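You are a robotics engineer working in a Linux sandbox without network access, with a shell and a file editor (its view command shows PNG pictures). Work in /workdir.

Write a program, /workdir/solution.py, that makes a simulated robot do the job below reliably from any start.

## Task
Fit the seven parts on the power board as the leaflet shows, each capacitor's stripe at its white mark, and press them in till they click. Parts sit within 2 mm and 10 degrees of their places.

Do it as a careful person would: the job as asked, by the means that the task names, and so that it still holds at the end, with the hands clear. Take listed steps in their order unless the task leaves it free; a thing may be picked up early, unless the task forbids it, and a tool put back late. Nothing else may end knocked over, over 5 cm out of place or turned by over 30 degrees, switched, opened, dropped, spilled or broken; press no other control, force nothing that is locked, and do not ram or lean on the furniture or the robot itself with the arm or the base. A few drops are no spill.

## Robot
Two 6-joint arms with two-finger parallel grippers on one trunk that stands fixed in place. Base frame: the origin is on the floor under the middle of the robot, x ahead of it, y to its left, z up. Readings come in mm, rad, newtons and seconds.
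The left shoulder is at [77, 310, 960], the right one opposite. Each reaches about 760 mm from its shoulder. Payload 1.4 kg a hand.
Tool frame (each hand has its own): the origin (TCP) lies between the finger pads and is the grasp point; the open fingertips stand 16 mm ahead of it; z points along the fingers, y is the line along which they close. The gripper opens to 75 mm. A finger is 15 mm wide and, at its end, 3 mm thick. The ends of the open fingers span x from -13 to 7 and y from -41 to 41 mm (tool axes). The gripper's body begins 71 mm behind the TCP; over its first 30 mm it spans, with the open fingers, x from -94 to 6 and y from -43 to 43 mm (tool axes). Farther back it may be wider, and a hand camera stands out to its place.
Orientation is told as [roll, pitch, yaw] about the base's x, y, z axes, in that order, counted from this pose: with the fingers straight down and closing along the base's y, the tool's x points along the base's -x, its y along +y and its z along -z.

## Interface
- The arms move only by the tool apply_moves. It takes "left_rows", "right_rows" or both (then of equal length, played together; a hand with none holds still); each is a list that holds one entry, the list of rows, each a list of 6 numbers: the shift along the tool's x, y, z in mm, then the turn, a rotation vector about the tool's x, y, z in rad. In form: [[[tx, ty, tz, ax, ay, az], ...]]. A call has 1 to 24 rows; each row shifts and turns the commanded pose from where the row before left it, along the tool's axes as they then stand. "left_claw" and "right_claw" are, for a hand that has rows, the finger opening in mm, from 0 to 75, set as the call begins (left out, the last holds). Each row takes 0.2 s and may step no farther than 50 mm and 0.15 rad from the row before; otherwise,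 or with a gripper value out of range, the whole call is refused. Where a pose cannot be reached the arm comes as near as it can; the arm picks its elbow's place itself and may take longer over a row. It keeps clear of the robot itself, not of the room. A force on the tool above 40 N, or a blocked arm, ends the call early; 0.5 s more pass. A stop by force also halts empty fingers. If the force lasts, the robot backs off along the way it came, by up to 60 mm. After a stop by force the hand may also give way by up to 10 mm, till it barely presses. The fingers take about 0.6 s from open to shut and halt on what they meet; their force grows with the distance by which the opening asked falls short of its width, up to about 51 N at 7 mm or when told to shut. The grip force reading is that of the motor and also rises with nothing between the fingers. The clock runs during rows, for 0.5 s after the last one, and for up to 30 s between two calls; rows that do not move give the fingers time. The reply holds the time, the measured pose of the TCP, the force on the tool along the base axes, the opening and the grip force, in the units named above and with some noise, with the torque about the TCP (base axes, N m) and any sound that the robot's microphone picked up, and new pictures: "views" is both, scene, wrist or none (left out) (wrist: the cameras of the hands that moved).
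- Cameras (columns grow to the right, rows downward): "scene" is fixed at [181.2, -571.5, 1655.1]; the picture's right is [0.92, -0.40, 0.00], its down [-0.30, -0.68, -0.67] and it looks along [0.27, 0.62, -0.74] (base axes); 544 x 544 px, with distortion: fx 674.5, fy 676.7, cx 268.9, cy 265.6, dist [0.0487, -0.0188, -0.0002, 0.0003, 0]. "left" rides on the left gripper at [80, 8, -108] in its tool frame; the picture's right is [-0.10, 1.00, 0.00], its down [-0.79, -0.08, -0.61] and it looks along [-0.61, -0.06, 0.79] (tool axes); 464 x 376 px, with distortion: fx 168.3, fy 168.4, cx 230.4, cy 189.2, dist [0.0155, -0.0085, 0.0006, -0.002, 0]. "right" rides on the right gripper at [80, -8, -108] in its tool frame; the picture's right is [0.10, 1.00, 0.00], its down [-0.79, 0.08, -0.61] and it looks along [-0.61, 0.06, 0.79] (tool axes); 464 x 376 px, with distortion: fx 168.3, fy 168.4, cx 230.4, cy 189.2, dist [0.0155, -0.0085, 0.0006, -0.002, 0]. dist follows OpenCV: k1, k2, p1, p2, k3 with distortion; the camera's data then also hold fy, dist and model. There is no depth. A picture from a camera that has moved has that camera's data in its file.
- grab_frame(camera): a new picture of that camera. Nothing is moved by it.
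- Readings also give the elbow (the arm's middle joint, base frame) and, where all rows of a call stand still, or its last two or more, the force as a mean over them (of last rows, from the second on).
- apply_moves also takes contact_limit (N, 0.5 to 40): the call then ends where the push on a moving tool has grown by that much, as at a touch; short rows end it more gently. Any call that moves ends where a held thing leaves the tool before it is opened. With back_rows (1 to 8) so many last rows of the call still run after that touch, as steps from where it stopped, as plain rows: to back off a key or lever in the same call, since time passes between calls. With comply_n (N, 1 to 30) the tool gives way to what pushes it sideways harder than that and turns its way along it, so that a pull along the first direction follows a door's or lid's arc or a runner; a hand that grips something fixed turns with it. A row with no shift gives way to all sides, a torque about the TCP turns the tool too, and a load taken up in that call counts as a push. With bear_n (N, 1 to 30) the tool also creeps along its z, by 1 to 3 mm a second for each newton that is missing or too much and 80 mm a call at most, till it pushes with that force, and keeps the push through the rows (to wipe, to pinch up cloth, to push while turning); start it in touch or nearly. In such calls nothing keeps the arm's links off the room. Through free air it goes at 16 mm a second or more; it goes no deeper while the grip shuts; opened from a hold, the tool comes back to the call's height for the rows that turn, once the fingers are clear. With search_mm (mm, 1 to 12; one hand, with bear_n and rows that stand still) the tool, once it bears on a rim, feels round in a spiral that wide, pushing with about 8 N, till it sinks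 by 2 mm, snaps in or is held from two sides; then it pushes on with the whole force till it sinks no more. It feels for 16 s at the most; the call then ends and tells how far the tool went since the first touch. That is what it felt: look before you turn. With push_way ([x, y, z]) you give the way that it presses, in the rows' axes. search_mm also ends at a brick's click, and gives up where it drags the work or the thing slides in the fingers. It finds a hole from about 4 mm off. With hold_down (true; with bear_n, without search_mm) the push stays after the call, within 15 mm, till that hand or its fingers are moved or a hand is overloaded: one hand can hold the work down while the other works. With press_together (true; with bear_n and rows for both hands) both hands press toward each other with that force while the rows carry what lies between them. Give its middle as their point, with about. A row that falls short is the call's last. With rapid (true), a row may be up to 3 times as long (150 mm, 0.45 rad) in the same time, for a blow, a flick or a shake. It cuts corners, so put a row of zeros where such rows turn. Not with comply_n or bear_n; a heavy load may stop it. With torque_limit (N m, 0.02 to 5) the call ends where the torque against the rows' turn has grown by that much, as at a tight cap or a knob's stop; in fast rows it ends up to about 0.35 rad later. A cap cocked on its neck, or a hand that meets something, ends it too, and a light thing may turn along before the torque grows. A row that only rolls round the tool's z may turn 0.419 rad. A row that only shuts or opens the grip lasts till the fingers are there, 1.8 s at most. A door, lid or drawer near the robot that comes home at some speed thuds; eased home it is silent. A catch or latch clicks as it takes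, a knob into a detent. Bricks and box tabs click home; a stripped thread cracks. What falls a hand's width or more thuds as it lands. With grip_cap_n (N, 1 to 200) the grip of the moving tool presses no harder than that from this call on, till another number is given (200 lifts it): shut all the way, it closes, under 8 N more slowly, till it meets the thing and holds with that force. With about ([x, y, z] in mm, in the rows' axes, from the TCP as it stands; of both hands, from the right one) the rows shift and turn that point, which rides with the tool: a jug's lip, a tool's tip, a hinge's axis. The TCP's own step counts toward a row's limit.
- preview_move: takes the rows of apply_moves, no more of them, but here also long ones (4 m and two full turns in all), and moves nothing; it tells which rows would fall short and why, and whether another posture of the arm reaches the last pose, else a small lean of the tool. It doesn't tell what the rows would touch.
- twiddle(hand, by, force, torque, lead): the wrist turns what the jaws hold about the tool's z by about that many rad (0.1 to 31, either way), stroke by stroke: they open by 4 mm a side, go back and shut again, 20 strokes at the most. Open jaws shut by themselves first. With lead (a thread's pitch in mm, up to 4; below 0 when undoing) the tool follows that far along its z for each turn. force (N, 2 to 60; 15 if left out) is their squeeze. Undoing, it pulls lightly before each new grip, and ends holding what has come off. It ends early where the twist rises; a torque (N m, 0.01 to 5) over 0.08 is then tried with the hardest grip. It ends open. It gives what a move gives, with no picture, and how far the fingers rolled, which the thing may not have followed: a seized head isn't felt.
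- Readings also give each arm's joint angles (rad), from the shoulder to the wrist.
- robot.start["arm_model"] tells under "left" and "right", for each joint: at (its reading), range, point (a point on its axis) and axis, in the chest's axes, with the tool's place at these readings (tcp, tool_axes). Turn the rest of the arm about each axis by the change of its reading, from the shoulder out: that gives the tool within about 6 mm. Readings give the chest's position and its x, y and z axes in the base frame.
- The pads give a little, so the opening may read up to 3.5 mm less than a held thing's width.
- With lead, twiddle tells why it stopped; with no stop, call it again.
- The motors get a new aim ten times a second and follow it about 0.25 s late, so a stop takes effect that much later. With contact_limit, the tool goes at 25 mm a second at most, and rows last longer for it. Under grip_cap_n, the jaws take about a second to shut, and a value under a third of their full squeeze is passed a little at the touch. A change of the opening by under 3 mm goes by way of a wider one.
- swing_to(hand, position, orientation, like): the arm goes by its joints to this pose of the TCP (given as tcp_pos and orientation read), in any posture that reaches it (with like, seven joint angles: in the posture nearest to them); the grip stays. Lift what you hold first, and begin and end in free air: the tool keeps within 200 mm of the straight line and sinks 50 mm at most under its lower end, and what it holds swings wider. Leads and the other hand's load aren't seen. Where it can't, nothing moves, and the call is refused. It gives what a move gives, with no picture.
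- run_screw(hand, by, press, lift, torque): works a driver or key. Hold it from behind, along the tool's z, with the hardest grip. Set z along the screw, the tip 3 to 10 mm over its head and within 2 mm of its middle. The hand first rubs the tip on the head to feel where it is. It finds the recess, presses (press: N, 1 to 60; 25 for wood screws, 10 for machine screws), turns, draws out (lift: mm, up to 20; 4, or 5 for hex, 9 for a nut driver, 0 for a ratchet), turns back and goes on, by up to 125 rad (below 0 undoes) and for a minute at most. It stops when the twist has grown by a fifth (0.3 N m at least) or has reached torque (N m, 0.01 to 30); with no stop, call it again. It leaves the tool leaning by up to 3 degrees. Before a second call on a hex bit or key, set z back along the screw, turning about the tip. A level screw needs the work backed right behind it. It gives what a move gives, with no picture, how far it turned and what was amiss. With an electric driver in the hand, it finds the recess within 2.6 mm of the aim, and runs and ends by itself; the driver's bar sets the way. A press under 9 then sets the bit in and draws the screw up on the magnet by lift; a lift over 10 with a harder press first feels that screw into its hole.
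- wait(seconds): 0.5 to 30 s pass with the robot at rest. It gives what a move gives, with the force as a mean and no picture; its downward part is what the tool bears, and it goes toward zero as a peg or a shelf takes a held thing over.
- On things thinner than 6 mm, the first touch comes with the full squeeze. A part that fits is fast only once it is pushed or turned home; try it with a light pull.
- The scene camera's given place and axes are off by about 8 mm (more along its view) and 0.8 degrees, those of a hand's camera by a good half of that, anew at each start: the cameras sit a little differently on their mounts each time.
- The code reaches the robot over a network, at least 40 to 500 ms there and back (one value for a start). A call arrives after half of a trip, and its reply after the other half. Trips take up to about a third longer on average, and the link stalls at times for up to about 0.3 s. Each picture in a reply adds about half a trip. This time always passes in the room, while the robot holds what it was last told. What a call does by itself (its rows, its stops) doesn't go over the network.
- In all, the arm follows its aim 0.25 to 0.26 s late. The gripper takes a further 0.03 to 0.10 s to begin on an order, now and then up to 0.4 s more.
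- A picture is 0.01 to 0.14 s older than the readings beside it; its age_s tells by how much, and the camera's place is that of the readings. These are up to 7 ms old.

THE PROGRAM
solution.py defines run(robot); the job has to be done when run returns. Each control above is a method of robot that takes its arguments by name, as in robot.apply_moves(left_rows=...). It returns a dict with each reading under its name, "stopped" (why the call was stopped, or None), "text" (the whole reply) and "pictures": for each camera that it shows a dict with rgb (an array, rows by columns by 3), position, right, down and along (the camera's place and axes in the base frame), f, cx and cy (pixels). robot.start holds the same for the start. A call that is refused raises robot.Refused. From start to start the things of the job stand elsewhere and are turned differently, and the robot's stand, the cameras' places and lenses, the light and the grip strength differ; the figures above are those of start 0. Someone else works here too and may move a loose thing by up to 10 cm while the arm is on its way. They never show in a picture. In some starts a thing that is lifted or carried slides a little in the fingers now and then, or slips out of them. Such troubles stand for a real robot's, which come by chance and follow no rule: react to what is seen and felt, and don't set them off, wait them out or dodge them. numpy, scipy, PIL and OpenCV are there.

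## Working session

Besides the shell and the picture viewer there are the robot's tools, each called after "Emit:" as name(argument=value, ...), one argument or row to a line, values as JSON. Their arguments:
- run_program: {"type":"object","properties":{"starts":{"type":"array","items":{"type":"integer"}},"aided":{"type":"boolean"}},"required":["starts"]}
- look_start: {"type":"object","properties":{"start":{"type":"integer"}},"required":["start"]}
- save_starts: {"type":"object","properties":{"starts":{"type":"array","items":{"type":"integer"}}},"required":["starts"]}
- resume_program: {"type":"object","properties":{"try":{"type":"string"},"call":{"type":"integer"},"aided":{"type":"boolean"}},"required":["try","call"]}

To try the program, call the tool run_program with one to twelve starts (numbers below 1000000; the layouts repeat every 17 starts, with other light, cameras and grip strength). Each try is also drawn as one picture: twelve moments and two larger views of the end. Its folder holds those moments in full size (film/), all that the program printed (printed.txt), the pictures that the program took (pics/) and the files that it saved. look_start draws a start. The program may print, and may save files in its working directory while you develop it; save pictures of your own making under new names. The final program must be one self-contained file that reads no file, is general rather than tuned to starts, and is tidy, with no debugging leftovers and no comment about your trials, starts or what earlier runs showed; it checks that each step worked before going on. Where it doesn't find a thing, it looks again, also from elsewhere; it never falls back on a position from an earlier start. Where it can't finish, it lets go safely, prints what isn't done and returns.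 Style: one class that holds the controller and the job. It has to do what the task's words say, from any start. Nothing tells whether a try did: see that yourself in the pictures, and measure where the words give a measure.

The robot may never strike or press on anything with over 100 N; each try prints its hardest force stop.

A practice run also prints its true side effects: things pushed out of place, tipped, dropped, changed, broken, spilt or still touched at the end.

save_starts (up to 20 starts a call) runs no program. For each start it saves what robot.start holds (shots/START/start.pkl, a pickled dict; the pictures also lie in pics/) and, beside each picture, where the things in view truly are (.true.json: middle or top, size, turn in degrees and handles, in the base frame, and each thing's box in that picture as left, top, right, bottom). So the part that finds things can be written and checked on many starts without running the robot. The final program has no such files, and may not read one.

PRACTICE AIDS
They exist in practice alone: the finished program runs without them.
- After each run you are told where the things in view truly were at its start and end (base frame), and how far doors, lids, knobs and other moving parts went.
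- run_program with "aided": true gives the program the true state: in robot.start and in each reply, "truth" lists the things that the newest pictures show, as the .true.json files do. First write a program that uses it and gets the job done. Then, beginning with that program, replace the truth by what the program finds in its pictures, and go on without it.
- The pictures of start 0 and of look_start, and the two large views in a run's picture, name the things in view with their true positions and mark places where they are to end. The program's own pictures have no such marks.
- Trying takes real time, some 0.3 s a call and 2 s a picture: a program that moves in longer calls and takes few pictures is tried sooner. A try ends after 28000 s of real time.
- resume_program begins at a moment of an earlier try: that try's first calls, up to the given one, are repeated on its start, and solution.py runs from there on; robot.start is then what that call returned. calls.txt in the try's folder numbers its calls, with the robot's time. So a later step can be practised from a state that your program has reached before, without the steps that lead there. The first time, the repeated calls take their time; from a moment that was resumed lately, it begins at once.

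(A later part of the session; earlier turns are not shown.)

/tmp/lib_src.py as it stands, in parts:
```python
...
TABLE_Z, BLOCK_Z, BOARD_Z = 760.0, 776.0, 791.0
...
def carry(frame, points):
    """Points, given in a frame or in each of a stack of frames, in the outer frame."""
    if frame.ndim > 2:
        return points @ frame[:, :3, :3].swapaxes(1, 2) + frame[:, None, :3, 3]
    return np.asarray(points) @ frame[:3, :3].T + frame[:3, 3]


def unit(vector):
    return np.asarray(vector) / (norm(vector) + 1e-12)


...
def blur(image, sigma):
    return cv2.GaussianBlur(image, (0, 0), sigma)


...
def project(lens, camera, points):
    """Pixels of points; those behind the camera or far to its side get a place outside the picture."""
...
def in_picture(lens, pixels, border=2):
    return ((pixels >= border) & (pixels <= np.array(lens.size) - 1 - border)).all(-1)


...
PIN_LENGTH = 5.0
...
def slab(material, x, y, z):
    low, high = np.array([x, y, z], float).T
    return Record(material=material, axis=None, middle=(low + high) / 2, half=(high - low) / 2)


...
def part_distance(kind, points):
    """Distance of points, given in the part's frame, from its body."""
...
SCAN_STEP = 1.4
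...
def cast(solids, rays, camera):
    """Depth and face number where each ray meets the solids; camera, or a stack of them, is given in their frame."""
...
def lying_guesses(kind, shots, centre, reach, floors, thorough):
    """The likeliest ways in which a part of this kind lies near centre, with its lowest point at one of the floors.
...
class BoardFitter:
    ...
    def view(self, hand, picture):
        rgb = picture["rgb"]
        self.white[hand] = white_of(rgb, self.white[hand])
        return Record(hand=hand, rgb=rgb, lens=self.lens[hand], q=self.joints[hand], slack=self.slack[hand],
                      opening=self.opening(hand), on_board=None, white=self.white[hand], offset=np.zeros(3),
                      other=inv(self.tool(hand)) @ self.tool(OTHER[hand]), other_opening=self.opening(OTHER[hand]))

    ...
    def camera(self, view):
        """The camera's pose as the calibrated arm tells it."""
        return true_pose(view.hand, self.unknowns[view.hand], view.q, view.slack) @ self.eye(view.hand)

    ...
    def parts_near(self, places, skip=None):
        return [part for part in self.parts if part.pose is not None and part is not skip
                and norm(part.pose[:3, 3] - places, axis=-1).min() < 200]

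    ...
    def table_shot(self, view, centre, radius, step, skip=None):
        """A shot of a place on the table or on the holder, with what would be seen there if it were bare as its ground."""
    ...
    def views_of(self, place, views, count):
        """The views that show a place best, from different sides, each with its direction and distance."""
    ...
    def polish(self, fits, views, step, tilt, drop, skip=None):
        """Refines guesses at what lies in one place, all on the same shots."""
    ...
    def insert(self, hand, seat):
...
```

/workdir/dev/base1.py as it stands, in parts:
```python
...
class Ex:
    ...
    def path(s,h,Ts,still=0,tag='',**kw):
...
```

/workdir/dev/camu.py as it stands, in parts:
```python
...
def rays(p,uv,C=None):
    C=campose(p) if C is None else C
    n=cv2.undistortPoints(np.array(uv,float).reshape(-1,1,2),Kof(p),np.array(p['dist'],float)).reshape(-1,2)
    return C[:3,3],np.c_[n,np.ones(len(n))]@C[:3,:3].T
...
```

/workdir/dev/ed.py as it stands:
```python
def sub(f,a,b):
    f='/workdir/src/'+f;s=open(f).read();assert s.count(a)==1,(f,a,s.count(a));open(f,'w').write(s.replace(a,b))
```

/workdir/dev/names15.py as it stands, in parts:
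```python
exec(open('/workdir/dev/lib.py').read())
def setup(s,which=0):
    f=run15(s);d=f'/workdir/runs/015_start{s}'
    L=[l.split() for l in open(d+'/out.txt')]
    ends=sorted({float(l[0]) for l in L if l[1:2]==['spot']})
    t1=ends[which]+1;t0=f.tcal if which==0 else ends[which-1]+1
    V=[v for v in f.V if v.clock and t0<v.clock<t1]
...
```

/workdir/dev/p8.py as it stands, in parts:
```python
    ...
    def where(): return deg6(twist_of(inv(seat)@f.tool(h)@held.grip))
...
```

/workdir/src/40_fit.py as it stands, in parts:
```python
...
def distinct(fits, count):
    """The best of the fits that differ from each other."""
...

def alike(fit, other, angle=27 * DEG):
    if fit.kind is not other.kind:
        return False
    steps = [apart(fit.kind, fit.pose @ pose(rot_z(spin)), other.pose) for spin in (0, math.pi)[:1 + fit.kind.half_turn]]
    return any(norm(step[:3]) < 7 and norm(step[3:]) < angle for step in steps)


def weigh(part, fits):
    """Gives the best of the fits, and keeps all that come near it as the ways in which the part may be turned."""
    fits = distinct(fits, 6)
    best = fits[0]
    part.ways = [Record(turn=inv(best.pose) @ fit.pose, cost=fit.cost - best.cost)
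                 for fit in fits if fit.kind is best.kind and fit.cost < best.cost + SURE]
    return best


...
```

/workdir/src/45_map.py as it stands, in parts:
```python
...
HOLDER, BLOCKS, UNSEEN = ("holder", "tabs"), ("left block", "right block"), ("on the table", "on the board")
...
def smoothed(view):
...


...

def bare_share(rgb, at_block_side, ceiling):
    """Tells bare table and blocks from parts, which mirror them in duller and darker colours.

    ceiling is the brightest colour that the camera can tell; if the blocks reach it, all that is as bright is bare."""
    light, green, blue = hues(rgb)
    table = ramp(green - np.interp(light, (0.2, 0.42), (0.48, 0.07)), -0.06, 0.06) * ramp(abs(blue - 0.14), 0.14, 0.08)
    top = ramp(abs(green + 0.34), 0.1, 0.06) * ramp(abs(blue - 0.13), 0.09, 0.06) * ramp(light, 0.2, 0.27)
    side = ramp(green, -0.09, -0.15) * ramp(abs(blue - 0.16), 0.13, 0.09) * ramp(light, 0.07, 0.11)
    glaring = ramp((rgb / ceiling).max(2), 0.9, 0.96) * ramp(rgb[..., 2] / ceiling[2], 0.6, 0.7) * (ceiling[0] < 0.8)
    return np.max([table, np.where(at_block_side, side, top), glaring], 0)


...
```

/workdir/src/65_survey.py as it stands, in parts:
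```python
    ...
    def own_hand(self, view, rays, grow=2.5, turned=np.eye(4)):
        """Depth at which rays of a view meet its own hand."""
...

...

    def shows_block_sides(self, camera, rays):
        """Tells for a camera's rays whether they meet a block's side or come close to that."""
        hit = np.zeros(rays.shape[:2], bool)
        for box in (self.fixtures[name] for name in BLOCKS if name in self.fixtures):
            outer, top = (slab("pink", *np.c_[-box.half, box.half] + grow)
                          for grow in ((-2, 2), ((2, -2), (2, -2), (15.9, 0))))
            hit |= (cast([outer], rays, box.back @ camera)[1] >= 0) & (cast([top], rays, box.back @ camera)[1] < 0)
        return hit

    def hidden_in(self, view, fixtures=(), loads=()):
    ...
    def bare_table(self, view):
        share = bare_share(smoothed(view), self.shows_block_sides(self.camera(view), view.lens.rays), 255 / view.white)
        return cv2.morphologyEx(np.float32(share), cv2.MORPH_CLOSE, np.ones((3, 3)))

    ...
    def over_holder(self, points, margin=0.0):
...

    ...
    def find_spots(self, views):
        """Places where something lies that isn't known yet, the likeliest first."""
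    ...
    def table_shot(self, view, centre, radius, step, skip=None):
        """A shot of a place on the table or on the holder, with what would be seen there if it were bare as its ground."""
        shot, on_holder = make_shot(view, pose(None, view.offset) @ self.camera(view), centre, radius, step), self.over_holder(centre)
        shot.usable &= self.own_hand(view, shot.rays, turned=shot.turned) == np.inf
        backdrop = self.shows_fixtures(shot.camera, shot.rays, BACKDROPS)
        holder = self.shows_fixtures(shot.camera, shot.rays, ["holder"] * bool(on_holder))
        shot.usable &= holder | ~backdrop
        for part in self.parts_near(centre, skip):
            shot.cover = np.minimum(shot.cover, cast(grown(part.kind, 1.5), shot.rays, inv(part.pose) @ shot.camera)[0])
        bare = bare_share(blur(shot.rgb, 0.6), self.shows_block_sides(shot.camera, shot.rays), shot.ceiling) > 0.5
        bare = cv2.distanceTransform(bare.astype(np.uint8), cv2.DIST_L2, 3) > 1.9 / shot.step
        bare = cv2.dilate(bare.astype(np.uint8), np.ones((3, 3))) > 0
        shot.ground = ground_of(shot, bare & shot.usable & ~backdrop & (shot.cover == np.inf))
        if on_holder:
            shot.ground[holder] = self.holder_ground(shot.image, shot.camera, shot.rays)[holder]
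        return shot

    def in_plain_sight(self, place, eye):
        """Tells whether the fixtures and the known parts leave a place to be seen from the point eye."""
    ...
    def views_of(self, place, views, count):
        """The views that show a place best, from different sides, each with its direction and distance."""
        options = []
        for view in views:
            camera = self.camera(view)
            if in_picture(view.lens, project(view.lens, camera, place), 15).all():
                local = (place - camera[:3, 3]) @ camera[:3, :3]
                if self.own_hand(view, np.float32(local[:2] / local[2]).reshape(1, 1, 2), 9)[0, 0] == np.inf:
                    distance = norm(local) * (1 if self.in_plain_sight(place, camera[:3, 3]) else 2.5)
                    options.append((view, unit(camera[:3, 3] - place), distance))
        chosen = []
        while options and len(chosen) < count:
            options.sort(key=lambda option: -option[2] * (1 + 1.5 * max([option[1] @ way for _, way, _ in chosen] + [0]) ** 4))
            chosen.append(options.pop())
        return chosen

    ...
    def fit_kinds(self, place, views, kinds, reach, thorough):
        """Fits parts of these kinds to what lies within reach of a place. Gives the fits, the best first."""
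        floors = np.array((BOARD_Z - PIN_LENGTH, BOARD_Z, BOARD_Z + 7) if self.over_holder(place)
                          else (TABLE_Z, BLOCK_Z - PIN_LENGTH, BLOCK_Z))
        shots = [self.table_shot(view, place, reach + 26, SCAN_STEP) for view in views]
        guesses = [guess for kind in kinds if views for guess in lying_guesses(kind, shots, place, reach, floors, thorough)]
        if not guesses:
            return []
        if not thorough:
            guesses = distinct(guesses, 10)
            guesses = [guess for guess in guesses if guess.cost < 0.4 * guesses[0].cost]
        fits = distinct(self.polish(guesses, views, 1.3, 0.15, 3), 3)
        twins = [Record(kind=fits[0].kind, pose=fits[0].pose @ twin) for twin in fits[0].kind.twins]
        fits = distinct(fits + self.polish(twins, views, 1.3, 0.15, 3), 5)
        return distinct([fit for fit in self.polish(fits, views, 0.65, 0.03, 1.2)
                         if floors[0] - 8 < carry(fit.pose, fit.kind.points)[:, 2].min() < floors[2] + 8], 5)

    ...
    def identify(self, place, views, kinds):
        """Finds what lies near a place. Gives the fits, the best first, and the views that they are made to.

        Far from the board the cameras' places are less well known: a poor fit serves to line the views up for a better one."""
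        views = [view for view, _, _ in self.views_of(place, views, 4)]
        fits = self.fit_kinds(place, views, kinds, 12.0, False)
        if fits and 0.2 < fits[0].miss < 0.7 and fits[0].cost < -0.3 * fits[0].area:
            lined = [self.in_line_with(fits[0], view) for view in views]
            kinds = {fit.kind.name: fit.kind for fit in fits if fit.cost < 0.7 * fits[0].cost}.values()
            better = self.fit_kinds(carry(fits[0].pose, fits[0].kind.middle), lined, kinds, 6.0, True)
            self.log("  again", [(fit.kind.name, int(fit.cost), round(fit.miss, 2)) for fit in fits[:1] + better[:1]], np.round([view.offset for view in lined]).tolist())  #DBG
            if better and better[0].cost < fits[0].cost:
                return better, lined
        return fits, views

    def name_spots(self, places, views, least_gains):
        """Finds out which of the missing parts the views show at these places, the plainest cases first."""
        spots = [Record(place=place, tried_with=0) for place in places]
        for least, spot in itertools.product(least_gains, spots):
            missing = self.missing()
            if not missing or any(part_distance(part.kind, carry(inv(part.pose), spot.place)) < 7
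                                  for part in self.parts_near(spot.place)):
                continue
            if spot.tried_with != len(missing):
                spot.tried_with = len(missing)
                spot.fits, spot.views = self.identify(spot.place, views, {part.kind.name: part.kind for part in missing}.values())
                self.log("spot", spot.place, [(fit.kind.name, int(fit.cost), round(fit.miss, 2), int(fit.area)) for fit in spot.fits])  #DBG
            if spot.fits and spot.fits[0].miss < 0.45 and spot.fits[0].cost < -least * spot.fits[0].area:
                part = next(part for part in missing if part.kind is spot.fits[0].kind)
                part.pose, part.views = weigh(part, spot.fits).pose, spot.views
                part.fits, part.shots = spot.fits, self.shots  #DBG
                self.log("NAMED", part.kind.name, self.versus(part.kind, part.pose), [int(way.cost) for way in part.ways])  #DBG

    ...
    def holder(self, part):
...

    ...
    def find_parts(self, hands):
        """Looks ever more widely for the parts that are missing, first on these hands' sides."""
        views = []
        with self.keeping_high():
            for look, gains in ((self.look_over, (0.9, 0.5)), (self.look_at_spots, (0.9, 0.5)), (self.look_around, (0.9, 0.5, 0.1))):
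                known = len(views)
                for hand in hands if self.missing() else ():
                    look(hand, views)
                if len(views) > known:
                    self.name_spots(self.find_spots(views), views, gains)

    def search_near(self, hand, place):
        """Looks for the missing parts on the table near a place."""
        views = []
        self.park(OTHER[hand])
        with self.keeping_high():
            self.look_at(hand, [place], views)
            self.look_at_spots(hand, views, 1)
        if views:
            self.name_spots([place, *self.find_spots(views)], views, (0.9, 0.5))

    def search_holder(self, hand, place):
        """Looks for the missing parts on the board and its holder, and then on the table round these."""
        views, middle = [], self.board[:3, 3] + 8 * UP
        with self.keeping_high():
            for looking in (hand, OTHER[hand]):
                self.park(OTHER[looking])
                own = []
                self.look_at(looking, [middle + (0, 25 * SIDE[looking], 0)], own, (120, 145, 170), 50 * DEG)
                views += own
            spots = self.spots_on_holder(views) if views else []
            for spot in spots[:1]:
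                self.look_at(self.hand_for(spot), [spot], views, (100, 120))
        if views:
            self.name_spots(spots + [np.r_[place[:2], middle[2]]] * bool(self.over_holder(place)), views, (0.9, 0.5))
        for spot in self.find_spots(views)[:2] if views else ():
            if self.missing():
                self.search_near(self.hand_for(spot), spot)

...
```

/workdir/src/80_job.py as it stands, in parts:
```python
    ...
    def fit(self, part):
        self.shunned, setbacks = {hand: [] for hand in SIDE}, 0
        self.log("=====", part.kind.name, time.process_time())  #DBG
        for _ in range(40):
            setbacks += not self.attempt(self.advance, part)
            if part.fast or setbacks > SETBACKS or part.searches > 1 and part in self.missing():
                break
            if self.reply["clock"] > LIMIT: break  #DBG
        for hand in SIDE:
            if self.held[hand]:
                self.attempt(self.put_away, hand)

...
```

```bash
cd /workdir; cat dev/nameval.py dev/namedet.py; cat dev/lib.py; cat dev/dbg.py; cat dev/p9.py
```

```text
exec(open('/workdir/dev/names15.py').read().split("if __name__")[0])
def setup16(d):
    L=[l.split() for l in open(d+'/out.txt')];t1=min(float(l[0]) for l in L if l[1:2]==['spot'])+1;t0=[float(l[0]) for l in L if l[1:2]==['leaflet']][1]+1
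    f=run_at(d,t1);V=[v for v in f.V if v.clock and t0<v.clock<t1];f.truth={}
    for v in [f.V[0]]+V:
        for t in v.truth or []:
            if t['name'] in KIND and not any(norm(np.array(t['centre'])-o['centre'])<8 for o in f.truth.setdefault(t['name'],[])): f.truth[t['name']].append(t)
    return f,V
for a in sys.argv[1:]:
    f,V=setup(int(a)) if a.isdigit() else setup16('/workdir/runs/'+a)
    n=[0];f.log=lambda *a: n.__setitem__(0,n[0]+(a[0]=='  again'))
    t=time.process_time();f.name_spots(f.find_spots(V),V,(0.9,0.5));out=[]
    for p in f.parts:
        if p.pose is None: out.append(p.kind.name[:5]+':-');continue
        c=carry(p.pose,(0,0,(p.kind.height-5)/2));T=min(f.truth[p.kind.name],key=lambda t:norm(c-t['centre']))
        dy=(np.degrees(np.arctan2(p.pose[1,0],p.pose[0,0]))-T['yaw']+180)%360-180;dt=np.degrees(np.arccos(np.clip(p.pose[2,2],-1,1)))-T['tilt']
        if p.kind.half_turn: dy=(dy+90)%180-90
        ok=norm(c-T['centre'])<25 and abs(dt)<15 and abs(dy)<20
        out.append('%.2f'%p.fits[0].miss if ok else '[%s d%.0f y%.0f t%.0f/%d m%.2f w%s]'%(p.kind.name[:5],norm(c-T['centre']),dy,dt+T['tilt'],T['tilt'],p.fits[0].miss,[int(w.cost) for w in p.ways][1:3]))
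    print(a,'L%d'%(int(a[-4:])%17),*out,'again',n[0],int(time.process_time()-t),'s',flush=True);del f,V
exec(open('/workdir/dev/nameval.py').read().split("for a in sys.argv")[0])
a=sys.argv[1];f,V=setup(int(a)) if a.isdigit() else setup16('/workdir/runs/'+a)
for n,T in f.truth.items(): print(n,[(t['centre'],t['yaw'],t['tilt']) for t in T])
f.log=lambda *a: print(*[str(x).replace('np.float64','').replace('capacitor','')[:150] for x in a])
f.name_spots(f.find_spots(V),V,(0.9,0.5))
t=[]
for p in f.parts:
    if p.pose is not None: t+=(fit_tiles(p.fits[0],p.shots,125)+[np.zeros((125,125,3),np.uint8)]*12)[:12]
grid(t,12)
import sys,glob,os
sys.path.insert(0,'/workdir/dev')
_src=''.join(open(f).read() for f in sorted(glob.glob('/workdir/src/*.py')))+open('/workdir/dev/dbg.py').read()
open('/tmp/lib_src.py','w').write(_src)
exec(compile(_src,'/tmp/lib_src.py','exec'))
from mont import mont
def offline(start,quiet=True):
    f=BoardFitter(Record(start=start))
    f.log=(lambda *a:None) if quiet else print
    return f
def tape(path):
    f=open(path if path.endswith('.pkl') else path+'/tape.pkl','rb');out=[]
    while True:
        try: out.append(pickle.load(f))
        except EOFError: return out
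def show(kind,frame,shot,size=200,both=True):
    r=compare(kind,frame,shot,slopes=False);back=inv(OPPONENT).T
    to=lambda a:(255*np.clip(a@back,0,1)[...,::-1]**.8).astype(np.uint8)
    d,u=getattr(r,'drawn',(shot.image,shot.usable));d=to(d);d[~u]=d[~u]//2+np.uint8([0,0,90])
    a=cv2.resize(to(shot.image),(size,size),interpolation=cv2.INTER_CUBIC)
    g=((np.arange(size)+.5)/size*len(shot.rays)-.5-shot.half)/shot.f
    dep,lab=cast(kind.solids,np.dstack(np.meshgrid(g,g)).astype(np.float32),inv(frame)@shot.camera)
    l=np.where(lab<0,-1,lab//FACES*4+np.where(lab%FACES>=14,3,np.minimum(lab%FACES,2)))
    for i,s in enumerate(kind.solids):
        if s.axis is not None: l[l==i*4+2]=i*4+1
    e=(l!=np.roll(l,1,0))|(l!=np.roll(l,1,1));e[::2,::2]=e[1::2,1::2]=False;b=a.copy();b[e]=(0,255,0)
    return [b,cv2.resize(d,(size,size),interpolation=cv2.INTER_CUBIC)] if both else [b]
KIND={k.name:k for k,_ in LEAFLET}
def as_truth(fit):
    """centre, tilt of a fit in the truth's terms"""
    k=fit.kind;c=carry(fit.pose,(0,0,(k.height-5)/2));return c,np.degrees(np.arccos(np.clip(fit.pose[2,2],-1,1)))
class Replay:
    """plays a tape back to the program, whatever it asks"""
    class Refused(Exception): pass
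    def __init__(s,path): s.T=tape(path);s.start=s.T[0][4];s.n=0
    def __getattr__(s,name):
        def call(**k):
            s.n+=1;assert s.T[s.n][1]==name,(s.n,name,s.T[s.n][1]);return s.T[s.n][4]
        return call
RUNS={0:'010_start102',1:'010_start103',2:'011_start121',3:'010_start105',4:'010_start106',5:'010_start107',6:'010_start108',7:'010_start109',8:'010_start110',9:'011_start128',10:'010_start112',11:'010_start113',12:'011_start114',13:'011_start115',14:'011_start116',15:'011_start117',16:'011_start118'}
def rows_of(f,h,k,start):
    F=[start]
    for w in k.get(h+'_rows',[[]])[0]: F.append(F[-1]@twist(np.array(w)))
    return F
def dataset(run):
    """fitter with the run's final calibration, and all its views (with tag, n, truth)"""
    run='/workdir/runs/'+RUNS.get(run,run);T=tape(run);f=offline(T[0][4]);V=[];f.T=T;f.paths={}
    for n,name,k,tag,r in T:
        if n:
            F={h:rows_of(f,h,k,f.command[h]) for h in SIDE if h+'_rows' in k};f.paths[n]=F
            f.absorb(r,() if r.get('stopped') else {h:[q for q in (inverse(h,x) for x in F[h][1:]) if q is not None] for h in F})
            for h in F: f.command[h]=f.stopped_at(h,F[h]) if r.get('stopped') else F[h][-1]
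        for h,p in r.get('pictures',{}).items():
            if h in SIDE: v=f.view(h,p);v.tag=tag;v.n=n;v.truth=r.get('truth');V.append(v)
    c=pickle.load(open(run+'/cal.pkl','rb'));f.unknowns,f.board=c[:2]
    if len(c)>2: f.sightings,f.truth=c[2:4]
    return f,V
def overlay(v,cam,polys,scale=2,col=(0,0,255)):
    im=cv2.resize(v.rgb[...,::-1],None,fx=scale,fy=scale,interpolation=cv2.INTER_CUBIC)
    for P in polys:
        P=np.array(P,float);pts=np.vstack([np.linspace(a,b,40) for a,b in zip(P,np.roll(P,-1,0))])
        for x,y in project(v.lens,cam,pts):
            if x>-900: cv2.circle(im,(int((x+.5)*scale),int((y+.5)*scale)),1,col,-1)
    return im
def ds(L):
    start,V,u,b,s,truth,tr=pickle.load(open(f'/tmp/ds{L}.pkl','rb'));f=offline(start);f.unknowns,f.board,f.sightings,f.truth,f.tr=u,b,s,truth,tr
    for v in V:
        v.lens=f.lens[v.hand];v.white=f.white[v.hand]=white_of(v.rgb,f.white[v.hand])
    return f,V
def keeps(d):
    f=open(d+'/keep.pkl','rb');out=[]
    while True:
        try: out.append(pickle.load(f))
        except EOFError: return out
def restore(d):
    f=offline(pickle.load(open(d+'/tape.pkl','rb'))[4]);return f
def kshots(f,k):
    """shots of a kept moment: what, clock, unknowns, board, hand, views, before, after, kind"""
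    what,clock,f.unknowns,f.board,hand,views,before,after,name=k[:9];kind=KIND[name]
    for v in views: v.lens=f.lens[v.hand]
    if what=='confirm':
        f.mark_holder();return kind,[f.table_shot(v,carry(before,kind.middle),kind.radius+9,.65) for v in views]
    f.held[hand]=Record(part=Record(kind=kind),grip=before);S=[f.hand_shot(hand,v) for v in views];f.held[hand]=None
    return kind,S
def ktiles(f,k,size=170,full=False):
    kind,S=kshots(f,k);out=[]
    for s in S:
        fr=k[7]
        if s.slip>1 and k[0]=='inspect':
            r=refine(kind,fr,[s],lambda F:(apart(kind,F,fr),trusting(*[.02]*3,*[.001]*3)),(1,.5,0));fr=pose(None,r.slips[0])@fr
        t=show(kind,fr,s,size);raw=cv2.resize((255*np.clip(s.rgb,0,1)[...,::-1]**.7).astype(np.uint8),(size,size),interpolation=cv2.INTER_CUBIC)
        cv2.putText(t[0],'%s %d'%(k[0][:4],k[1]),(2,12),0,.45,(0,255,255));out+=[raw,t[0]]+([cv2.resize(s.view.rgb[...,::-1],(size,size))] if full else [])
    return out
def grid(tiles,n,path='/tmp/a.png'):
    z=np.zeros_like(tiles[0]);tiles=tiles+[z]*(-len(tiles)%n)
    cv2.imwrite(path,np.vstack([np.hstack(tiles[i:i+n]) for i in range(0,len(tiles),n)]))
def state_at(d,clock=None,n=None):
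    """fitter (current code) at a moment of a run, with the calibration redone from the tape"""
    T=tape(d);f=offline(T[0][4]);f.T=T;f.V=[];f.paths={}
    for i,name,k,tag,r in T:
        if (n is not None and i>n) or (clock is not None and r.get('clock',0)>clock): break
        if i and 'text' in r and 'left_tcp_pos' in r:
            F={h:rows_of(f,h,k,f.command[h]) for h in SIDE if h+'_rows' in k};f.paths[i]=F
            for h in F: f.claw[h]=k[h+'_claw']
            f.absorb(r,() if r.get('stopped') else {h:[q for q in (inverse(h,x) for x in F[h][1:]) if q is not None] for h in F})
            for h in F: f.command[h]=f.stopped_at(h,F[h]) if r.get('stopped') else F[h][-1]
            if name=='swing_to': f.command[k['hand']]=f.read_pose(k['hand'])
        for h,p in r.get('pictures',{}).items():
            if h in SIDE: v=f.view(h,p);v.n=i;v.clock=r.get('clock');v.truth=r.get('truth');f.V.append(v)
    return f
def recal(f,upto=22):
    """redo the calibration from the first views"""
    V=f.V[2:upto];f.board=None
    for v in V[:2]:
        if not f.sightings:
            green=mean_seen(f.table_maps([v],board_share,[BOARD_Z])[0])*(MAP_X<660)*(abs(MAP_Y)<260)[:,None]
            s=best_box(green.astype(np.float32),130,85,[0.0])[1][:3,3];f.board=pose(rot_z(-90*DEG),(s[0],s[1],BOARD_Z))
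        f.sight_board(v,30 if not f.sightings else 60)
    for i,v in enumerate(V[2:]):
        if v.clock<f.tcal: f.sight_board(v,30 if sum(s.hand==v.hand for s in f.sightings)<4 else 15)
    f.mark_holder()
def run15(s):
    p=f'/tmp/r15_{s}.pkl';d=f'/workdir/runs/015_start{s}';f=state_at(d)
    L=[l.split() for l in open(d+'/out.txt') if 'leaflet' in l];f.tcal=float(L[-1][0])+1
    if os.path.exists(p): f.unknowns,f.board,f.sightings=pickle.load(open(p,'rb'));f.mark_holder()
    else: recal(f,30);pickle.dump((f.unknowns,f.board,f.sightings),open(p,'wb'))
    f.find_leaflet([v for v in f.V if v.clock is not None and v.clock<f.tcal]);return f
def run_at(d,clock):
    """state of a full run at a clock, with the calibration and fixtures that it logged"""
    f=state_at(d,clock);K=keeps(d);k=([k for k in K if k[1]<=clock] or K[:1])[-1];f.unknowns,f.board=dict(k[2]),k[3];f.mark_holder()
    for l in open(d+'/out.txt'):
        w=l.replace('[',' ').replace(']',' ').split()
        if len(w)>2 and w[0].isdigit() and float(w[0])<=clock+1:
            if w[1]=='leaflet': f.fixtures['leaflet']=fixture(pose(rot_z(float(w[6])*DEG),list(map(float,w[3:6])))@shift(-10)@pose(rot_y(23*DEG))@shift(80,0,150),(80,214,155))
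            if w[1]=='block' and float(w[3])>.5: f.fixtures[w[2]+' block']=fixture(pose(rot_z(float(w[7])*DEG),list(map(float,w[4:7])))@shift(z=8),(28,100,8))
    return f
def fit_tiles(fit,shots,size=150):
    out=[]
    for s,sl in zip(shots,fit.slips):
        t=show(fit.kind,pose(None,sl)@fit.pose,s,size);raw=cv2.resize((255*np.clip(s.rgb,0,1)[...,::-1]**.7).astype(np.uint8),(size,size),interpolation=cv2.INTER_CUBIC)
        cv2.putText(t[0],'%d'%s.view.clock,(2,12),0,.45,(0,255,255));out+=[raw,t[0],t[1]]
    return out
def ttell(fit):
    c,t=as_truth(fit);return '%s %d m%.2f a%d %s yaw %.0f tilt %.0f'%(fit.kind.name,fit.cost,fit.miss,fit.area,np.round(c),np.degrees(np.arctan2(fit.pose[1,0],fit.pose[0,0])),t)

import os, pickle, time, threading, sys, json
np.set_printoptions(precision=2, suppress=True, linewidth=220)
def watchdog(seconds):
    t=threading.Timer(seconds,lambda: os._exit(3)); t.daemon=True; t.start()
def _log(self,*a):
    if not hasattr(self,'_out'): self._out=open('out.txt','w')
    print('%.0f'%self.reply['clock'],*[('%.2f'%x if isinstance(x,(float,np.floating)) else x) for x in a],file=self._out,flush=True)
BoardFitter.log=_log
def deg6(t): return np.asarray(t)*[1,1,1,1/DEG,1/DEG,1/DEG]
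def _keep(self,what,*a):
    import copy
    def slim(x):
        if isinstance(x,list): return [slim(y) for y in x]
        if isinstance(x,Record) and hasattr(x,'lens'): x=copy.copy(x);x.lens=None
        return x
    with open('keep.pkl','ab') as o: pickle.dump((what,self.reply['clock'],dict(self.unknowns),self.board,*map(slim,a)),o)
BoardFitter.keep=_keep
def extra(f): return [l for l in f.reply['text'].split('\n') if not l.startswith(('left_','right_','chest','clock','right joints','left joints'))] or ''
ALWAYS=True;LIMIT=1300
def _versus(self,kind,frame):
    """where the truth is against this pose: shift of the centre, yaw and tilt"""
    r=vars(self.robot).get('robot') if isinstance(self.robot,(Record,)) or type(self.robot).__name__=='Tape' else None; exact=r.exact if type(r).__name__=='Fake' else None
    if exact:
        return min((deg6(apart(kind,frame,p@pose(rot_z(s)))) for k,p in exact() if k is kind for s in (0,math.pi)[:1+kind.half_turn]),key=lambda d:norm(d[:3])+norm(d[3:])/20)
    T=[t for t in self.reply.get('truth') or [] if t['name']==kind.name]
    c=carry(frame,(0,0,(kind.height-5)/2))
    if not T: return ''
    t=min(T,key=lambda t:norm(c-t['centre']))
    return 'vs %s yaw %.0f/%.0f tilt %.0f/%.0f'%(np.round(c-t['centre'],1),np.degrees(np.arctan2(frame[1,0],frame[0,0])),t['yaw'],np.degrees(np.arccos(np.clip(frame[2,2],-1,1))),t['tilt'])
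def _safe(self,*a):
    try: return _versus(self,*a)
    except Exception as e: return 'versus? %r'%e
BoardFitter.versus=_safe

def run(robot):
    watchdog(4200)
    f=BoardFitter(Tape(robot))
    try: f.run()
    except Exception:
        import traceback; f.log(traceback.format_exc()); print(traceback.format_exc()[-400:])
    import resource; f.log('END',time.process_time(),f.robot.n,resource.getrusage(0).ru_maxrss//1024,'MB')
```

```bash
cd /workdir; cat > /tmp/e1.py <<'E'
import sys; sys.path.insert(0,'/workdir/dev')
from ed import sub
sub('45_map.py','''def bare_share(rgb, at_block_side, ceiling):
    """Tells bare table and blocks from parts, which mirror them in duller and darker colours.

    ceiling is the brightest colour that the camera can tell; if the blocks reach it, all that is as bright is bare."""''','''def bare_share(rgb, on_block, at_block_side, ceiling):
    """Tells bare table and blocks from parts, which mirror them in duller and darker colours.

    ceiling is the brightest colour that the camera can tell; blocks that reach it are bare wherever they do."""''')
sub('45_map.py','''np.where(at_block_side, side, top), glaring], 0)''','''np.where(at_block_side, side, top), glaring * on_block], 0)''')
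sub('65_survey.py','''    def shows_block_sides(self, camera, rays):
        """Tells for a camera's rays whether they meet a block's side or come close to that."""
        hit = np.zeros(rays.shape[:2], bool)
        for box in (self.fixtures[name] for name in BLOCKS if name in self.fixtures):
            outer, top = (slab("pink", *np.c_[-box.half, box.half] + grow)
                          for grow in ((-2, 2), ((2, -2), (2, -2), (15.9, 0))))
            hit |= (cast([outer], rays, box.back @ camera)[1] >= 0) & (cast([top], rays, box.back @ camera)[1] < 0)
        return hit
''','''    def shows_blocks(self, camera, rays):
        """Tells for a camera's rays whether they meet a block or come close to it, and whether they do so at its side."""
        hits = np.zeros((3,) + rays.shape[:2], bool)
        for box in (self.fixtures[name] for name in BLOCKS if name in self.fixtures):
            for hit, grow in zip(hits, ((-6, 6), (-2, 2), ((2, -2), (2, -2), (15.9, 0)))):
                hit |= cast([slab("pink", *np.c_[-box.half, box.half] + grow)], rays, box.back @ camera)[1] >= 0
        return hits[0], hits[1] & ~hits[2]
''')
sub('65_survey.py','''bare_share(smoothed(view), self.shows_block_sides(self.camera(view), view.lens.rays), 255''','''bare_share(smoothed(view), *self.shows_blocks(self.camera(view), view.lens.rays), 255''')
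sub('65_survey.py','''bare_share(blur(shot.rgb, 0.6), self.shows_block_sides(shot.camera, shot.rays), shot''','''bare_share(blur(shot.rgb, 0.6), *self.shows_blocks(shot.camera, shot.rays), shot''')
sub('65_survey.py','''    def name_spots(self, places, views, least_gains):
        """Finds out which of the missing parts the views show at these places, the plainest cases first."""
        spots = [Record(place=place, tried_with=0) for place in places]
        for least, spot in itertools.product(least_gains, spots):
            missing = self.missing()
            if not missing or any(part_distance(part.kind, carry(inv(part.pose), spot.place)) < 7
                                  for part in self.parts_near(spot.place)):
                continue
            if spot.tried_with != len(missing):
                spot.tried_with = len(missing)
                spot.fits, spot.views = self.identify(spot.place, views, {part.kind.name: part.kind for part in missing}.values())
''','''    def name_spots(self, places, views, least_gain=0.5):
        """Finds out which of the missing parts the views show at these places, the plainest cases first."""
        spots = [Record(place=place, fits=[], neighbours=None) for place in places]
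        for (most_miss, least), spot in itertools.product(((0.3, 0.7), (0.45, least_gain)), spots):
            missing = self.missing()
            kinds = {part.kind.name: part.kind for part in missing}
            gaps = np.array([part_distance(part.kind, carry(inv(part.pose), spot.place)) for part in self.parts_near(spot.place)])
            if not missing or (gaps < 7).any():
                continue
            if spot.neighbours != (gaps < 45).sum() or any(fit.kind.name not in kinds for fit in spot.fits[:1]):
                spot.neighbours = (gaps < 45).sum()
                spot.fits, spot.views = self.identify(spot.place, views, kinds.values())
''')
sub('65_survey.py','spot.fits[0].miss < 0.45 and','spot.fits[0].miss < most_miss and')
sub('65_survey.py','''for look, gains in ((self.look_over, (0.9, 0.5)), (self.look_at_spots, (0.9, 0.5)), (self.look_around, (0.9, 0.5, 0.1))):''','''for look, least_gain in ((self.look_over, 0.5), (self.look_at_spots, 0.4), (self.look_around, 0.1)):''')
sub('65_survey.py','self.name_spots(self.find_spots(views), views, gains)','self.name_spots(self.find_spots(views), views, least_gain)')
sub('65_survey.py','*self.find_spots(views)], views, (0.9, 0.5))','*self.find_spots(views)], views)')
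sub('65_survey.py','bool(self.over_holder(place)), views, (0.9, 0.5))','bool(self.over_holder(place)), views)')
sub('80_job.py','part.searches > 1 and part in self.missing():','part.searches > 1 and part.pose is None and not self.holder(part):')
E
python3 /tmp/e1.py; sed -i 's/,V,(0.9,0.5))/,V)/' dev/nameval.py dev/namedet.py; grep -n "shows_block_sides" -r src dev | head
export OMP_NUM_THREADS=1
(timeout 500 python3 dev/namedet.py 1726 > /tmp/d1726.txt 2>&1; cp /tmp/a.png /tmp/a1726.png) &
sleep 5; timeout 500 python3 dev/namedet.py 1720 > /tmp/d1720.txt 2>&1; wait; cat /tmp/d1726.txt /tmp/d1720.txt
```

```text
dev/t40.py:10:        b=bare_share(blur(s.rgb,.6),f.shows_block_sides(s.camera,s.rays));ims.append(cv2.resize(cv2.cvtColor((255*b).astype(np.uint8),8),(250,250)));lab.append('')
barrel jack [([496.0, -263.0, 783.0], -138.0, 90)]
ring choke [([458.0, 200.0, 786.0], -75.0, 0)]
small capacitor [([360.0, -177.0, 785.0], -116.0, 0), ([401.0, -197.0, 785.0], -26.0, 0)]
transformer [([511.0, 214.0, 786.0], -75.0, 0)]
heat sink [([569.0, 230.0, 788.0], -75.0, 0)]
large capacitor [([446.0, -219.0, 790.0], 154.0, 0)]
spot [506. 216. 784.] [('transformer', -16855, (0.16), 9953), ('transformer', -16711, (0.17), 9951), ('heat sink', -6979, (0.85), 8360)]
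NAMED transformer vs [-4.   2.3  0.5] yaw -75/-75 tilt 0/0 [0, 144]
spot [ 440. -218.  784.] [('heat sink', -4856, (0.18), 5619), ('heat sink', -4830, (0.18), 5998), ('heat sink', -4784, (0.19), 5574), ('heat sink', -4568, (0.2), 5656), ('heat
NAMED heat sink vs [-130.  -449.8    1.5] yaw -24/-75 tilt 3/0 [0, 26, 71]
  again [('barrel jack', -2638, (0.35)), ('barrel jack', -2687, (0.36))] [[1.0, -0.0, 1.0], [-0.0, 1.0, 2.0], [-3.0, 3.0, -4.0], [-1.0, 3.0, 2.0]]
spot [566. 230. 784.] [('barrel jack', -2687, (0.36), 3408), ('barrel jack', -2663, (0.34), 3301), ('barrel jack', -2642, (0.33), 3255), ('barrel jack', -2623, (0.33), 3235
  again [('ring choke', -4992, (0.27)), ('ring choke', -5009, (0.27))] [[0.0, 1.0, -1.0], [0.0, 0.0, 0.0], [-1.0, 1.0, -1.0], [0.0, -1.0, -1.0]]
spot [454. 202. 784.] [('ring choke', -5009, (0.27), 4225), ('ring choke', -3492, (0.44), 4675), ('ring choke', -3196, (0.53), 4278), ('ring choke', -2922, (0.57), 4201)]
NAMED ring choke vs [-4.7  2.3 -1.4] yaw 103/-75 tilt 2/0 [0]
spot [ 496. -262.  784.] [('barrel jack', -2874, (0.12), 2632), ('barrel jack', -2694, (0.19), 2630), ('barrel jack', -2671, (0.2), 2632), ('barrel jack', -2534, (0.24), 2607)
NAMED barrel jack vs [-4.2 -1.5 -0.3] yaw -139/-138 tilt 88/90 [0, 180, 203]
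  again [('small ', -1085, (0.31)), ('small ', -1884, (0.19))] [[-2.0, 4.0, 2.0], [2.0, 4.0, -9.0], [-4.0, -1.0, 4.0], [3.0, -1.0, -4.0]]
spot [ 342. -136.  772.] [('small ', -1884, (0.19), 2622), ('small ', -1849, (0.19), 2569), ('small ', -1839, (0.21), 2570), ('small ', -1773, (0.21), 2617)]
NAMED small  vs [ -1.8  10.1 -10.9] yaw -116/-116 tilt 3/0 [0, 34, 44, 110]
spot [ 500. -284.  784.] []
spot [ 396. -196.  784.] [('small ', -1669, (0.17), 3393), ('small ', -1467, (0.2), 3389), ('small ', -1306, (0.21), 3380)]
spot [ 416. -248.  772.] []
spot [636. 290. 772.] []
spot [600. 276. 772.] []
  again [('small ', -1957, (0.37)), ('small ', -2127, (0.33))] [[0.0, -2.0, 3.0], [2.0, -1.0, 2.0], [-5.0, 1.0, -1.0], [-2.0, 1.0, 0.0]]
spot [566. 230. 784.] [('small ', -2127, (0.33), 3185), ('small ', -2120, (0.33), 3195), ('small ', -2067, (0.34), 3208), ('small ', -2061, (0.36), 3212), ('small ', -2037,
NAMED small  vs [202.  407.4   6.1] yaw 115/-116 tilt 3/0 [0, 6, 59, 65, 90]
spot [ 342. -136.  772.] []
spot [ 396. -196.  784.] []
barrel jack [([548.0, -123.0, 779.0], -70.0, 0)]
ring choke [([289.0, 302.0, 766.0], 76.0, 95)]
small capacitor [([409.0, -174.0, 785.0], -70.0, 0), ([451.0, -158.0, 785.0], 20.0, 0)]
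transformer [([377.0, 259.0, 786.0], -79.0, 0)]
heat sink [([436.0, 271.0, 788.0], -79.0, 0)]
large capacitor [([498.0, -141.0, 790.0], -160.0, 0)]
spot [370. 260. 784.] [('transformer', -13944, (0.13), 9741), ('transformer', -13726, (0.14), 9742)]
NAMED transformer vs [-6.5  0.1  0.6] yaw -79/-79 tilt 0/0 [0, 217]
  again [('ring choke', -4496, (0.2)), ('ring choke', -4658, (0.2))] [[0.0, 0.0, 0.0], [-1.0, -1.0, -0.0], [-0.0, 1.0, -0.0], [0.0, 0.0, 0.0]]
spot [280. 302. 772.] [('ring choke', -4658, (0.2), 4345), ('ring choke', -3466, (0.33), 4614), ('ring choke', -3377, (0.34), 4299), ('ring choke', -3315, (0.36), 4726)]
NAMED ring choke vs [-9.1  0.8 -0.6] yaw 75/76 tilt 84/95 [0]
spot [ 490. -144.  784.] [('large ', -12436, (0.11), 8208), ('large ', -10382, (0.2), 8179), ('large ', -10131, (0.2), 8194), ('large ', -10099, (0.24), 8142), ('large ', -957
NAMED large  vs [-6.7 -2.3 -0. ] yaw -160/-160 tilt 1/0 [0]
  again [('barrel jack', -1652, (0.35)), ('barrel jack', -2331, (0.14))] [[-2.0, -0.0, 0.0], [1.0, 0.0, 1.0], [1.0, 1.0, -0.0], [1.0, -1.0, 0.0]]
spot [ 542. -124.  784.] [('barrel jack', -2331, (0.14), 2670), ('barrel jack', -2061, (0.23), 2698), ('barrel jack', -2037, (0.24), 2683), ('barrel jack', -2009, (0.25), 2647
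NAMED barrel jack vs [-6.3 -3.4  1.5] yaw -70/-70 tilt 1/0 [0]
spot [428. 270. 784.] [('heat sink', -2378, (0.07), 5390), ('heat sink', -1709, (0.18), 5362), ('heat sink', -1571, (0.2), 5393), ('heat sink', -1520, (0.22), 5326)]
spot [ 400. -176.  784.] [('small ', -2197, (0.13), 2766), ('small ', -1985, (0.19), 2745), ('small ', -1898, (0.2), 2777), ('small ', -1849, (0.2), 2746)]
NAMED small  vs [-7.9 -2.3  0.9] yaw -69/-70 tilt 0/0 [0, 212]
spot [ 442. -160.  784.] [('small ', -2529, (0.13), 2606), ('small ', -2314, (0.18), 2618), ('small ', -2237, (0.19), 2601)]
NAMED small  vs [-7.6 -3.   0.4] yaw 22/20 tilt 1/0 [0, 215]
spot [ 420. -474.  772.] []
spot [ 584. -482.  772.] []
spot [ 606. -484.  772.] []
spot [ 472. -194.  772.] []
spot [ 408. -210.  772.] []
```

View /tmp/a1726.png

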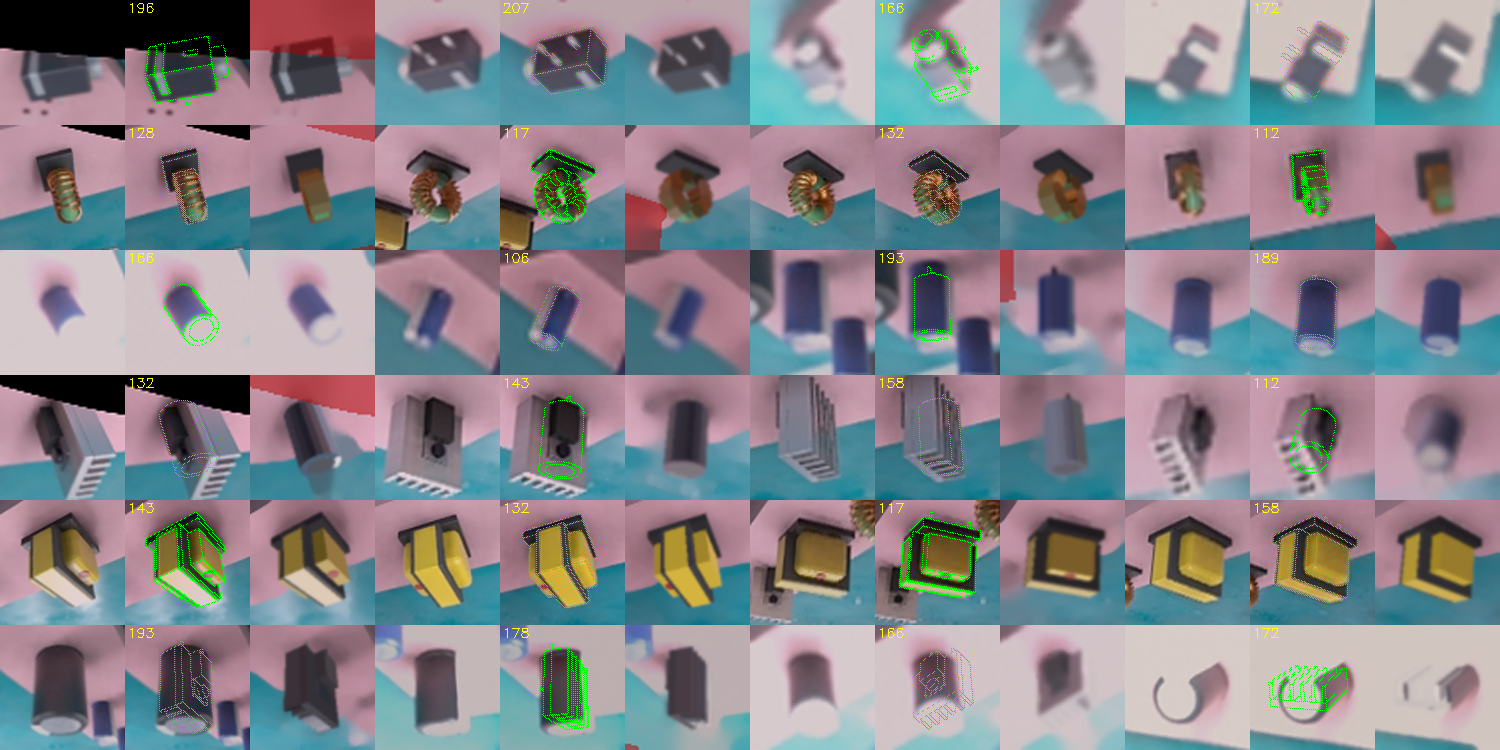

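```bash
cd /workdir; cat > /tmp/t1.py <<'E'
exec(open('/workdir/dev/nameval.py').read().split("for a in sys.argv")[0])
f,V=setup(1726);place=np.array([440,-218,784.])
vs=[v for v,_,_ in f.views_of(place,V,4)]
for v in V:
    px=project(v.lens,f.camera(v),place)[0].astype(int)
    if in_picture(v.lens,px,15): print(v.hand,int(v.clock),v.white.round(),int(norm(f.camera(v)[:3,3]-place)),(v.rgb[max(px[1]-20,0):px[1]+20,max(px[0]-20,0):px[0]+20].min(2)>235).mean().round(2),(v.rgb[max(px[1]-20,0):px[1]+20,max(px[0]-20,0):px[0]+20].max(2)>245).mean().round(2),v in vs if 0 else any(v is w for w in vs))
shots=[f.table_shot(v,place,38,SCAN_STEP) for v in vs]
floors=np.array((TABLE_Z, BLOCK_Z - PIN_LENGTH, BLOCK_Z))
for k in KIND.values():
    t=time.process_time();g=lying_guesses(k,shots,place,12,floors,False);t1=time.process_time()
    F=f.polish(g,vs,1.3,.15,3) if g else []
    print(k.name,[int(x.cost) for x in g],[(int(x.cost),round(x.miss,2)) for x in F],round(t1-t,2),round(time.process_time()-t1,2))
E
OMP_NUM_THREADS=1 timeout 500 python3 /tmp/t1.py
```

```text
left 106 [375. 442. 425.] 501 0.02 0.09 False
left 128 [306. 333. 320.] 514 0.0 0.0 False
left 132 [260. 283. 271.] 521 0.0 0.0 False
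left 158 [276. 302. 291.] 571 0.0 0.0 False
right 166 [325. 354. 347.] 237 0.62 0.75 True
right 172 [325. 350. 362.] 231 0.65 0.71 True
right 178 [371. 408. 404.] 146 0.32 0.39 True
right 193 [347. 377. 367.] 110 0.0 0.0 True
right 196 [371. 402. 391.] 137 0.0 0.03 False
barrel jack [-111, -111, -104, -101, -101] [(-776, np.float64(0.27)), (-773, np.float64(0.28)), (-726, np.float64(0.3)), (-740, np.float64(0.29)), (-741, np.float64(0.29))] 0.26 0.54
ring choke [-76, -71, -67, -62, -59] [(-298, np.float64(0.37)), (-297, np.float64(0.43)), (-358, np.float64(0.4)), (-278, np.float64(0.4)), (-259, np.float64(0.38))] 0.57 0.93
small capacitor [-83, -80, -80, -79, -78] [(-430, np.float64(0.31)), (-466, np.float64(0.3)), (-431, np.float64(0.3)), (-454, np.float64(0.31)), (-381, np.float64(0.31))] 0.2 0.46
transformer [] [] 0.46 0.0
heat sink [-181, -178, -174, -172, -171] [(-1152, np.float64(0.16)), (-1114, np.float64(0.18)), (-1123, np.float64(0.17)), (-957, np.float64(0.2)), (-1076, np.float64(0.19))] 0.38 0.85
large capacitor [-95, -77, -71] [(-1010, np.float64(0.19)), (-971, np.float64(0.2)), (-599, np.float64(0.25))] 0.26 0.36
```

```bash
cd /workdir; cat > /tmp/e1.py <<'E'
import sys; sys.path.insert(0,'/workdir/dev')
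from ed import sub
sub('65_survey.py','''        """The views that show a place best, from different sides, each with its direction and distance."""
        options = []
        for view in views:
            camera = self.camera(view)
            if in_picture(view.lens, project(view.lens, camera, place), 15).all():
                local = (place - camera[:3, 3]) @ camera[:3, :3]
                if self.own_hand(view, np.float32(local[:2] / local[2]).reshape(1, 1, 2), 9)[0, 0] == np.inf:
                    distance = norm(local) * (1 if self.in_plain_sight(place, camera[:3, 3]) else 2.5)
                    options.append((view, unit(camera[:3, 3] - place), distance))
''','''        """The views that show a place best, from different sides, each with its direction and distance.

        A view counts as farther off if something is in its way or if the ground glares in it."""
        options = []
        for view in views:
            camera = self.camera(view)
            pixel, local = project(view.lens, camera, place)[0], (place - camera[:3, 3]) @ camera[:3, :3]
            if (in_picture(view.lens, pixel, 15)
                    and self.own_hand(view, np.float32(local[:2] / local[2]).reshape(1, 1, 2), 9)[0, 0] == np.inf):
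                glare = (cv2.getRectSubPix(view.rgb, (41, 41), pixel).max(2) > 245).mean()
                distance = norm(local) * (1 + 2 * glare) * (1 if self.in_plain_sight(place, camera[:3, 3]) else 2.5)
                options.append((view, unit(camera[:3, 3] - place), distance))
''')
sub('65_survey.py','''            guesses = distinct(guesses, 10)
            guesses = [guess for guess in guesses if guess.cost < 0.4 * guesses[0].cost]
        fits = distinct(self.polish(guesses, views, 1.3, 0.15, 3), 3)
        twins = [Record(kind=fits[0].kind, pose=fits[0].pose @ twin) for twin in fits[0].kind.twins]
        fits = distinct(fits + self.polish(twins, views, 1.3, 0.15, 3), 5)
''','''            guesses = with_rivals(guesses, 8, 0.4)
        fits = with_rivals(self.polish(guesses, views, 1.3, 0.15, 3), 3, 0.75)
        twins = [Record(kind=fits[0].kind, pose=fits[0].pose @ twin) for twin in fits[0].kind.twins]
        fits = with_rivals(fits + self.polish(twins, views, 1.3, 0.15, 3), 4, 0.75)
''')
sub('65_survey.py','''[:, 2].min() < floors[2] + 8], 5)''','''[:, 2].min() < floors[2] + 8], 8)''')
sub('40_fit.py','''def alike(fit, other,''','''def with_rivals(fits, count, share):
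    """The best of the fits, and the best of each other kind of part that gains at least that share of what they do."""
    fits = distinct(fits, len(fits))
    return [fit for k, fit in enumerate(fits)
            if k < count or fit.cost < share * fits[0].cost and all(fit.kind is not other.kind for other in fits[:k])]


def alike(fit, other,''')
sub('65_survey.py','''        views = [view for view, _, _ in self.views_of(place, views, 4)]
        fits = self.fit_kinds''','''        options = self.views_of(place, views, 4)
        views = [view for k, (view, _, distance) in enumerate(options) if k < 2 or distance < 420]
        fits = self.fit_kinds''')
sub('65_survey.py','''    def name_spots(self, places, views, least_gain=0.5):''','''    def name_spots(self, places, views, least_gain=1.2):''')
sub('65_survey.py','''        for (most_miss, least), spot in itertools.product(((0.3, 0.7), (0.45, least_gain)), spots):''','''        for (gain, rivalry), spot in itertools.product(((3.5, 0.85), (least_gain, 1.0)), spots):''')
sub('65_survey.py','''            if spot.fits and spot.fits[0].miss < most_miss and spot.fits[0].cost < -least * spot.fits[0].area:''','''            if spot.fits and convincing(spot.fits, gain, rivalry):''')
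sub('40_fit.py','''def weigh(part, fits):''','''def convincing(fits, gain, rivalry):
    """Tells whether the best fit explains enough for what it leaves unexplained, and more than other kinds of parts do."""
    best = fits[0]
    return (best.miss < 0.45 and best.cost < -gain * max(best.miss, 0.12) * best.area
            and all(fit.kind is best.kind or fit.cost > rivalry * best.cost for fit in fits))


def weigh(part, fits):''')
sub('65_survey.py','((self.look_over, 0.5), (self.look_at_spots, 0.4), (self.look_around, 0.1))','((self.look_over, 1.6), (self.look_at_spots, 1.2), (self.look_around, 0.5))')
sub('65_survey.py','least_gain=1.2','least_gain=1.6')
E
python3 /tmp/e1.py
export OMP_NUM_THREADS=1
(timeout 560 python3 dev/nameval.py 1726 1717 1718 1720 1722 1723 1725 > /tmp/n1.txt 2>&1) &
timeout 560 python3 dev/nameval.py 1727 1728 1732 1733 016_start1734 016_start1742 016_start1745 016_start1750 > /tmp/n2.txt 2>&1; wait; cat /tmp/n1.txt /tmp/n2.txt
```

```text
1726 L9 0.08 0.27 [small d19 y-127 t83/0 m0.18 w[12, 41]] 0.16 0.16 0.14 0.12 again 1 40 s
1717 L0 0.10 0.24 0.17 0.23 0.14 [heat  d22 y-178 t72/108 m0.20 w[]] 0.11 again 4 65 s
1718 L1 0.09 0.20 0.12 0.05 0.15 0.12 0.10 again 0 28 s
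1720 L3 0.14 0.20 0.13 0.13 0.13 0.07 0.11 again 2 34 s
1722 L5 0.12 0.22 0.18 0.16 0.13 heat :- 0.11 again 1 36 s
1723 L6 0.13 0.20 0.14 0.27 0.15 0.14 0.13 again 2 38 s
1725 L8 0.15 0.24 0.16 0.13 0.14 0.11 0.11 again 1 36 s
1727 L10 0.12 0.19 0.12 0.13 0.19 0.23 0.10 again 1 40 s
1728 L11 0.15 0.20 0.17 0.19 0.15 0.10 0.14 again 1 36 s
1732 L15 0.09 0.18 0.16 0.10 0.12 0.12 0.10 again 0 29 s
1733 L16 0.16 0.25 0.14 0.13 0.16 0.16 0.10 again 2 35 s
016_start1734 L0 0.07 0.19 0.16 0.13 0.11 [heat  d20 y-179 t72/108 m0.09 w[]] 0.11 again 0 24 s
016_start1742 L8 0.09 0.29 0.25 0.15 0.15 0.23 0.11 again 4 52 s
016_start1745 L11 0.20 0.14 0.14 0.14 0.15 0.10 0.11 again 1 33 s
016_start1750 L16 0.10 0.22 0.11 0.13 0.17 0.09 0.10 again 2 41 s
```

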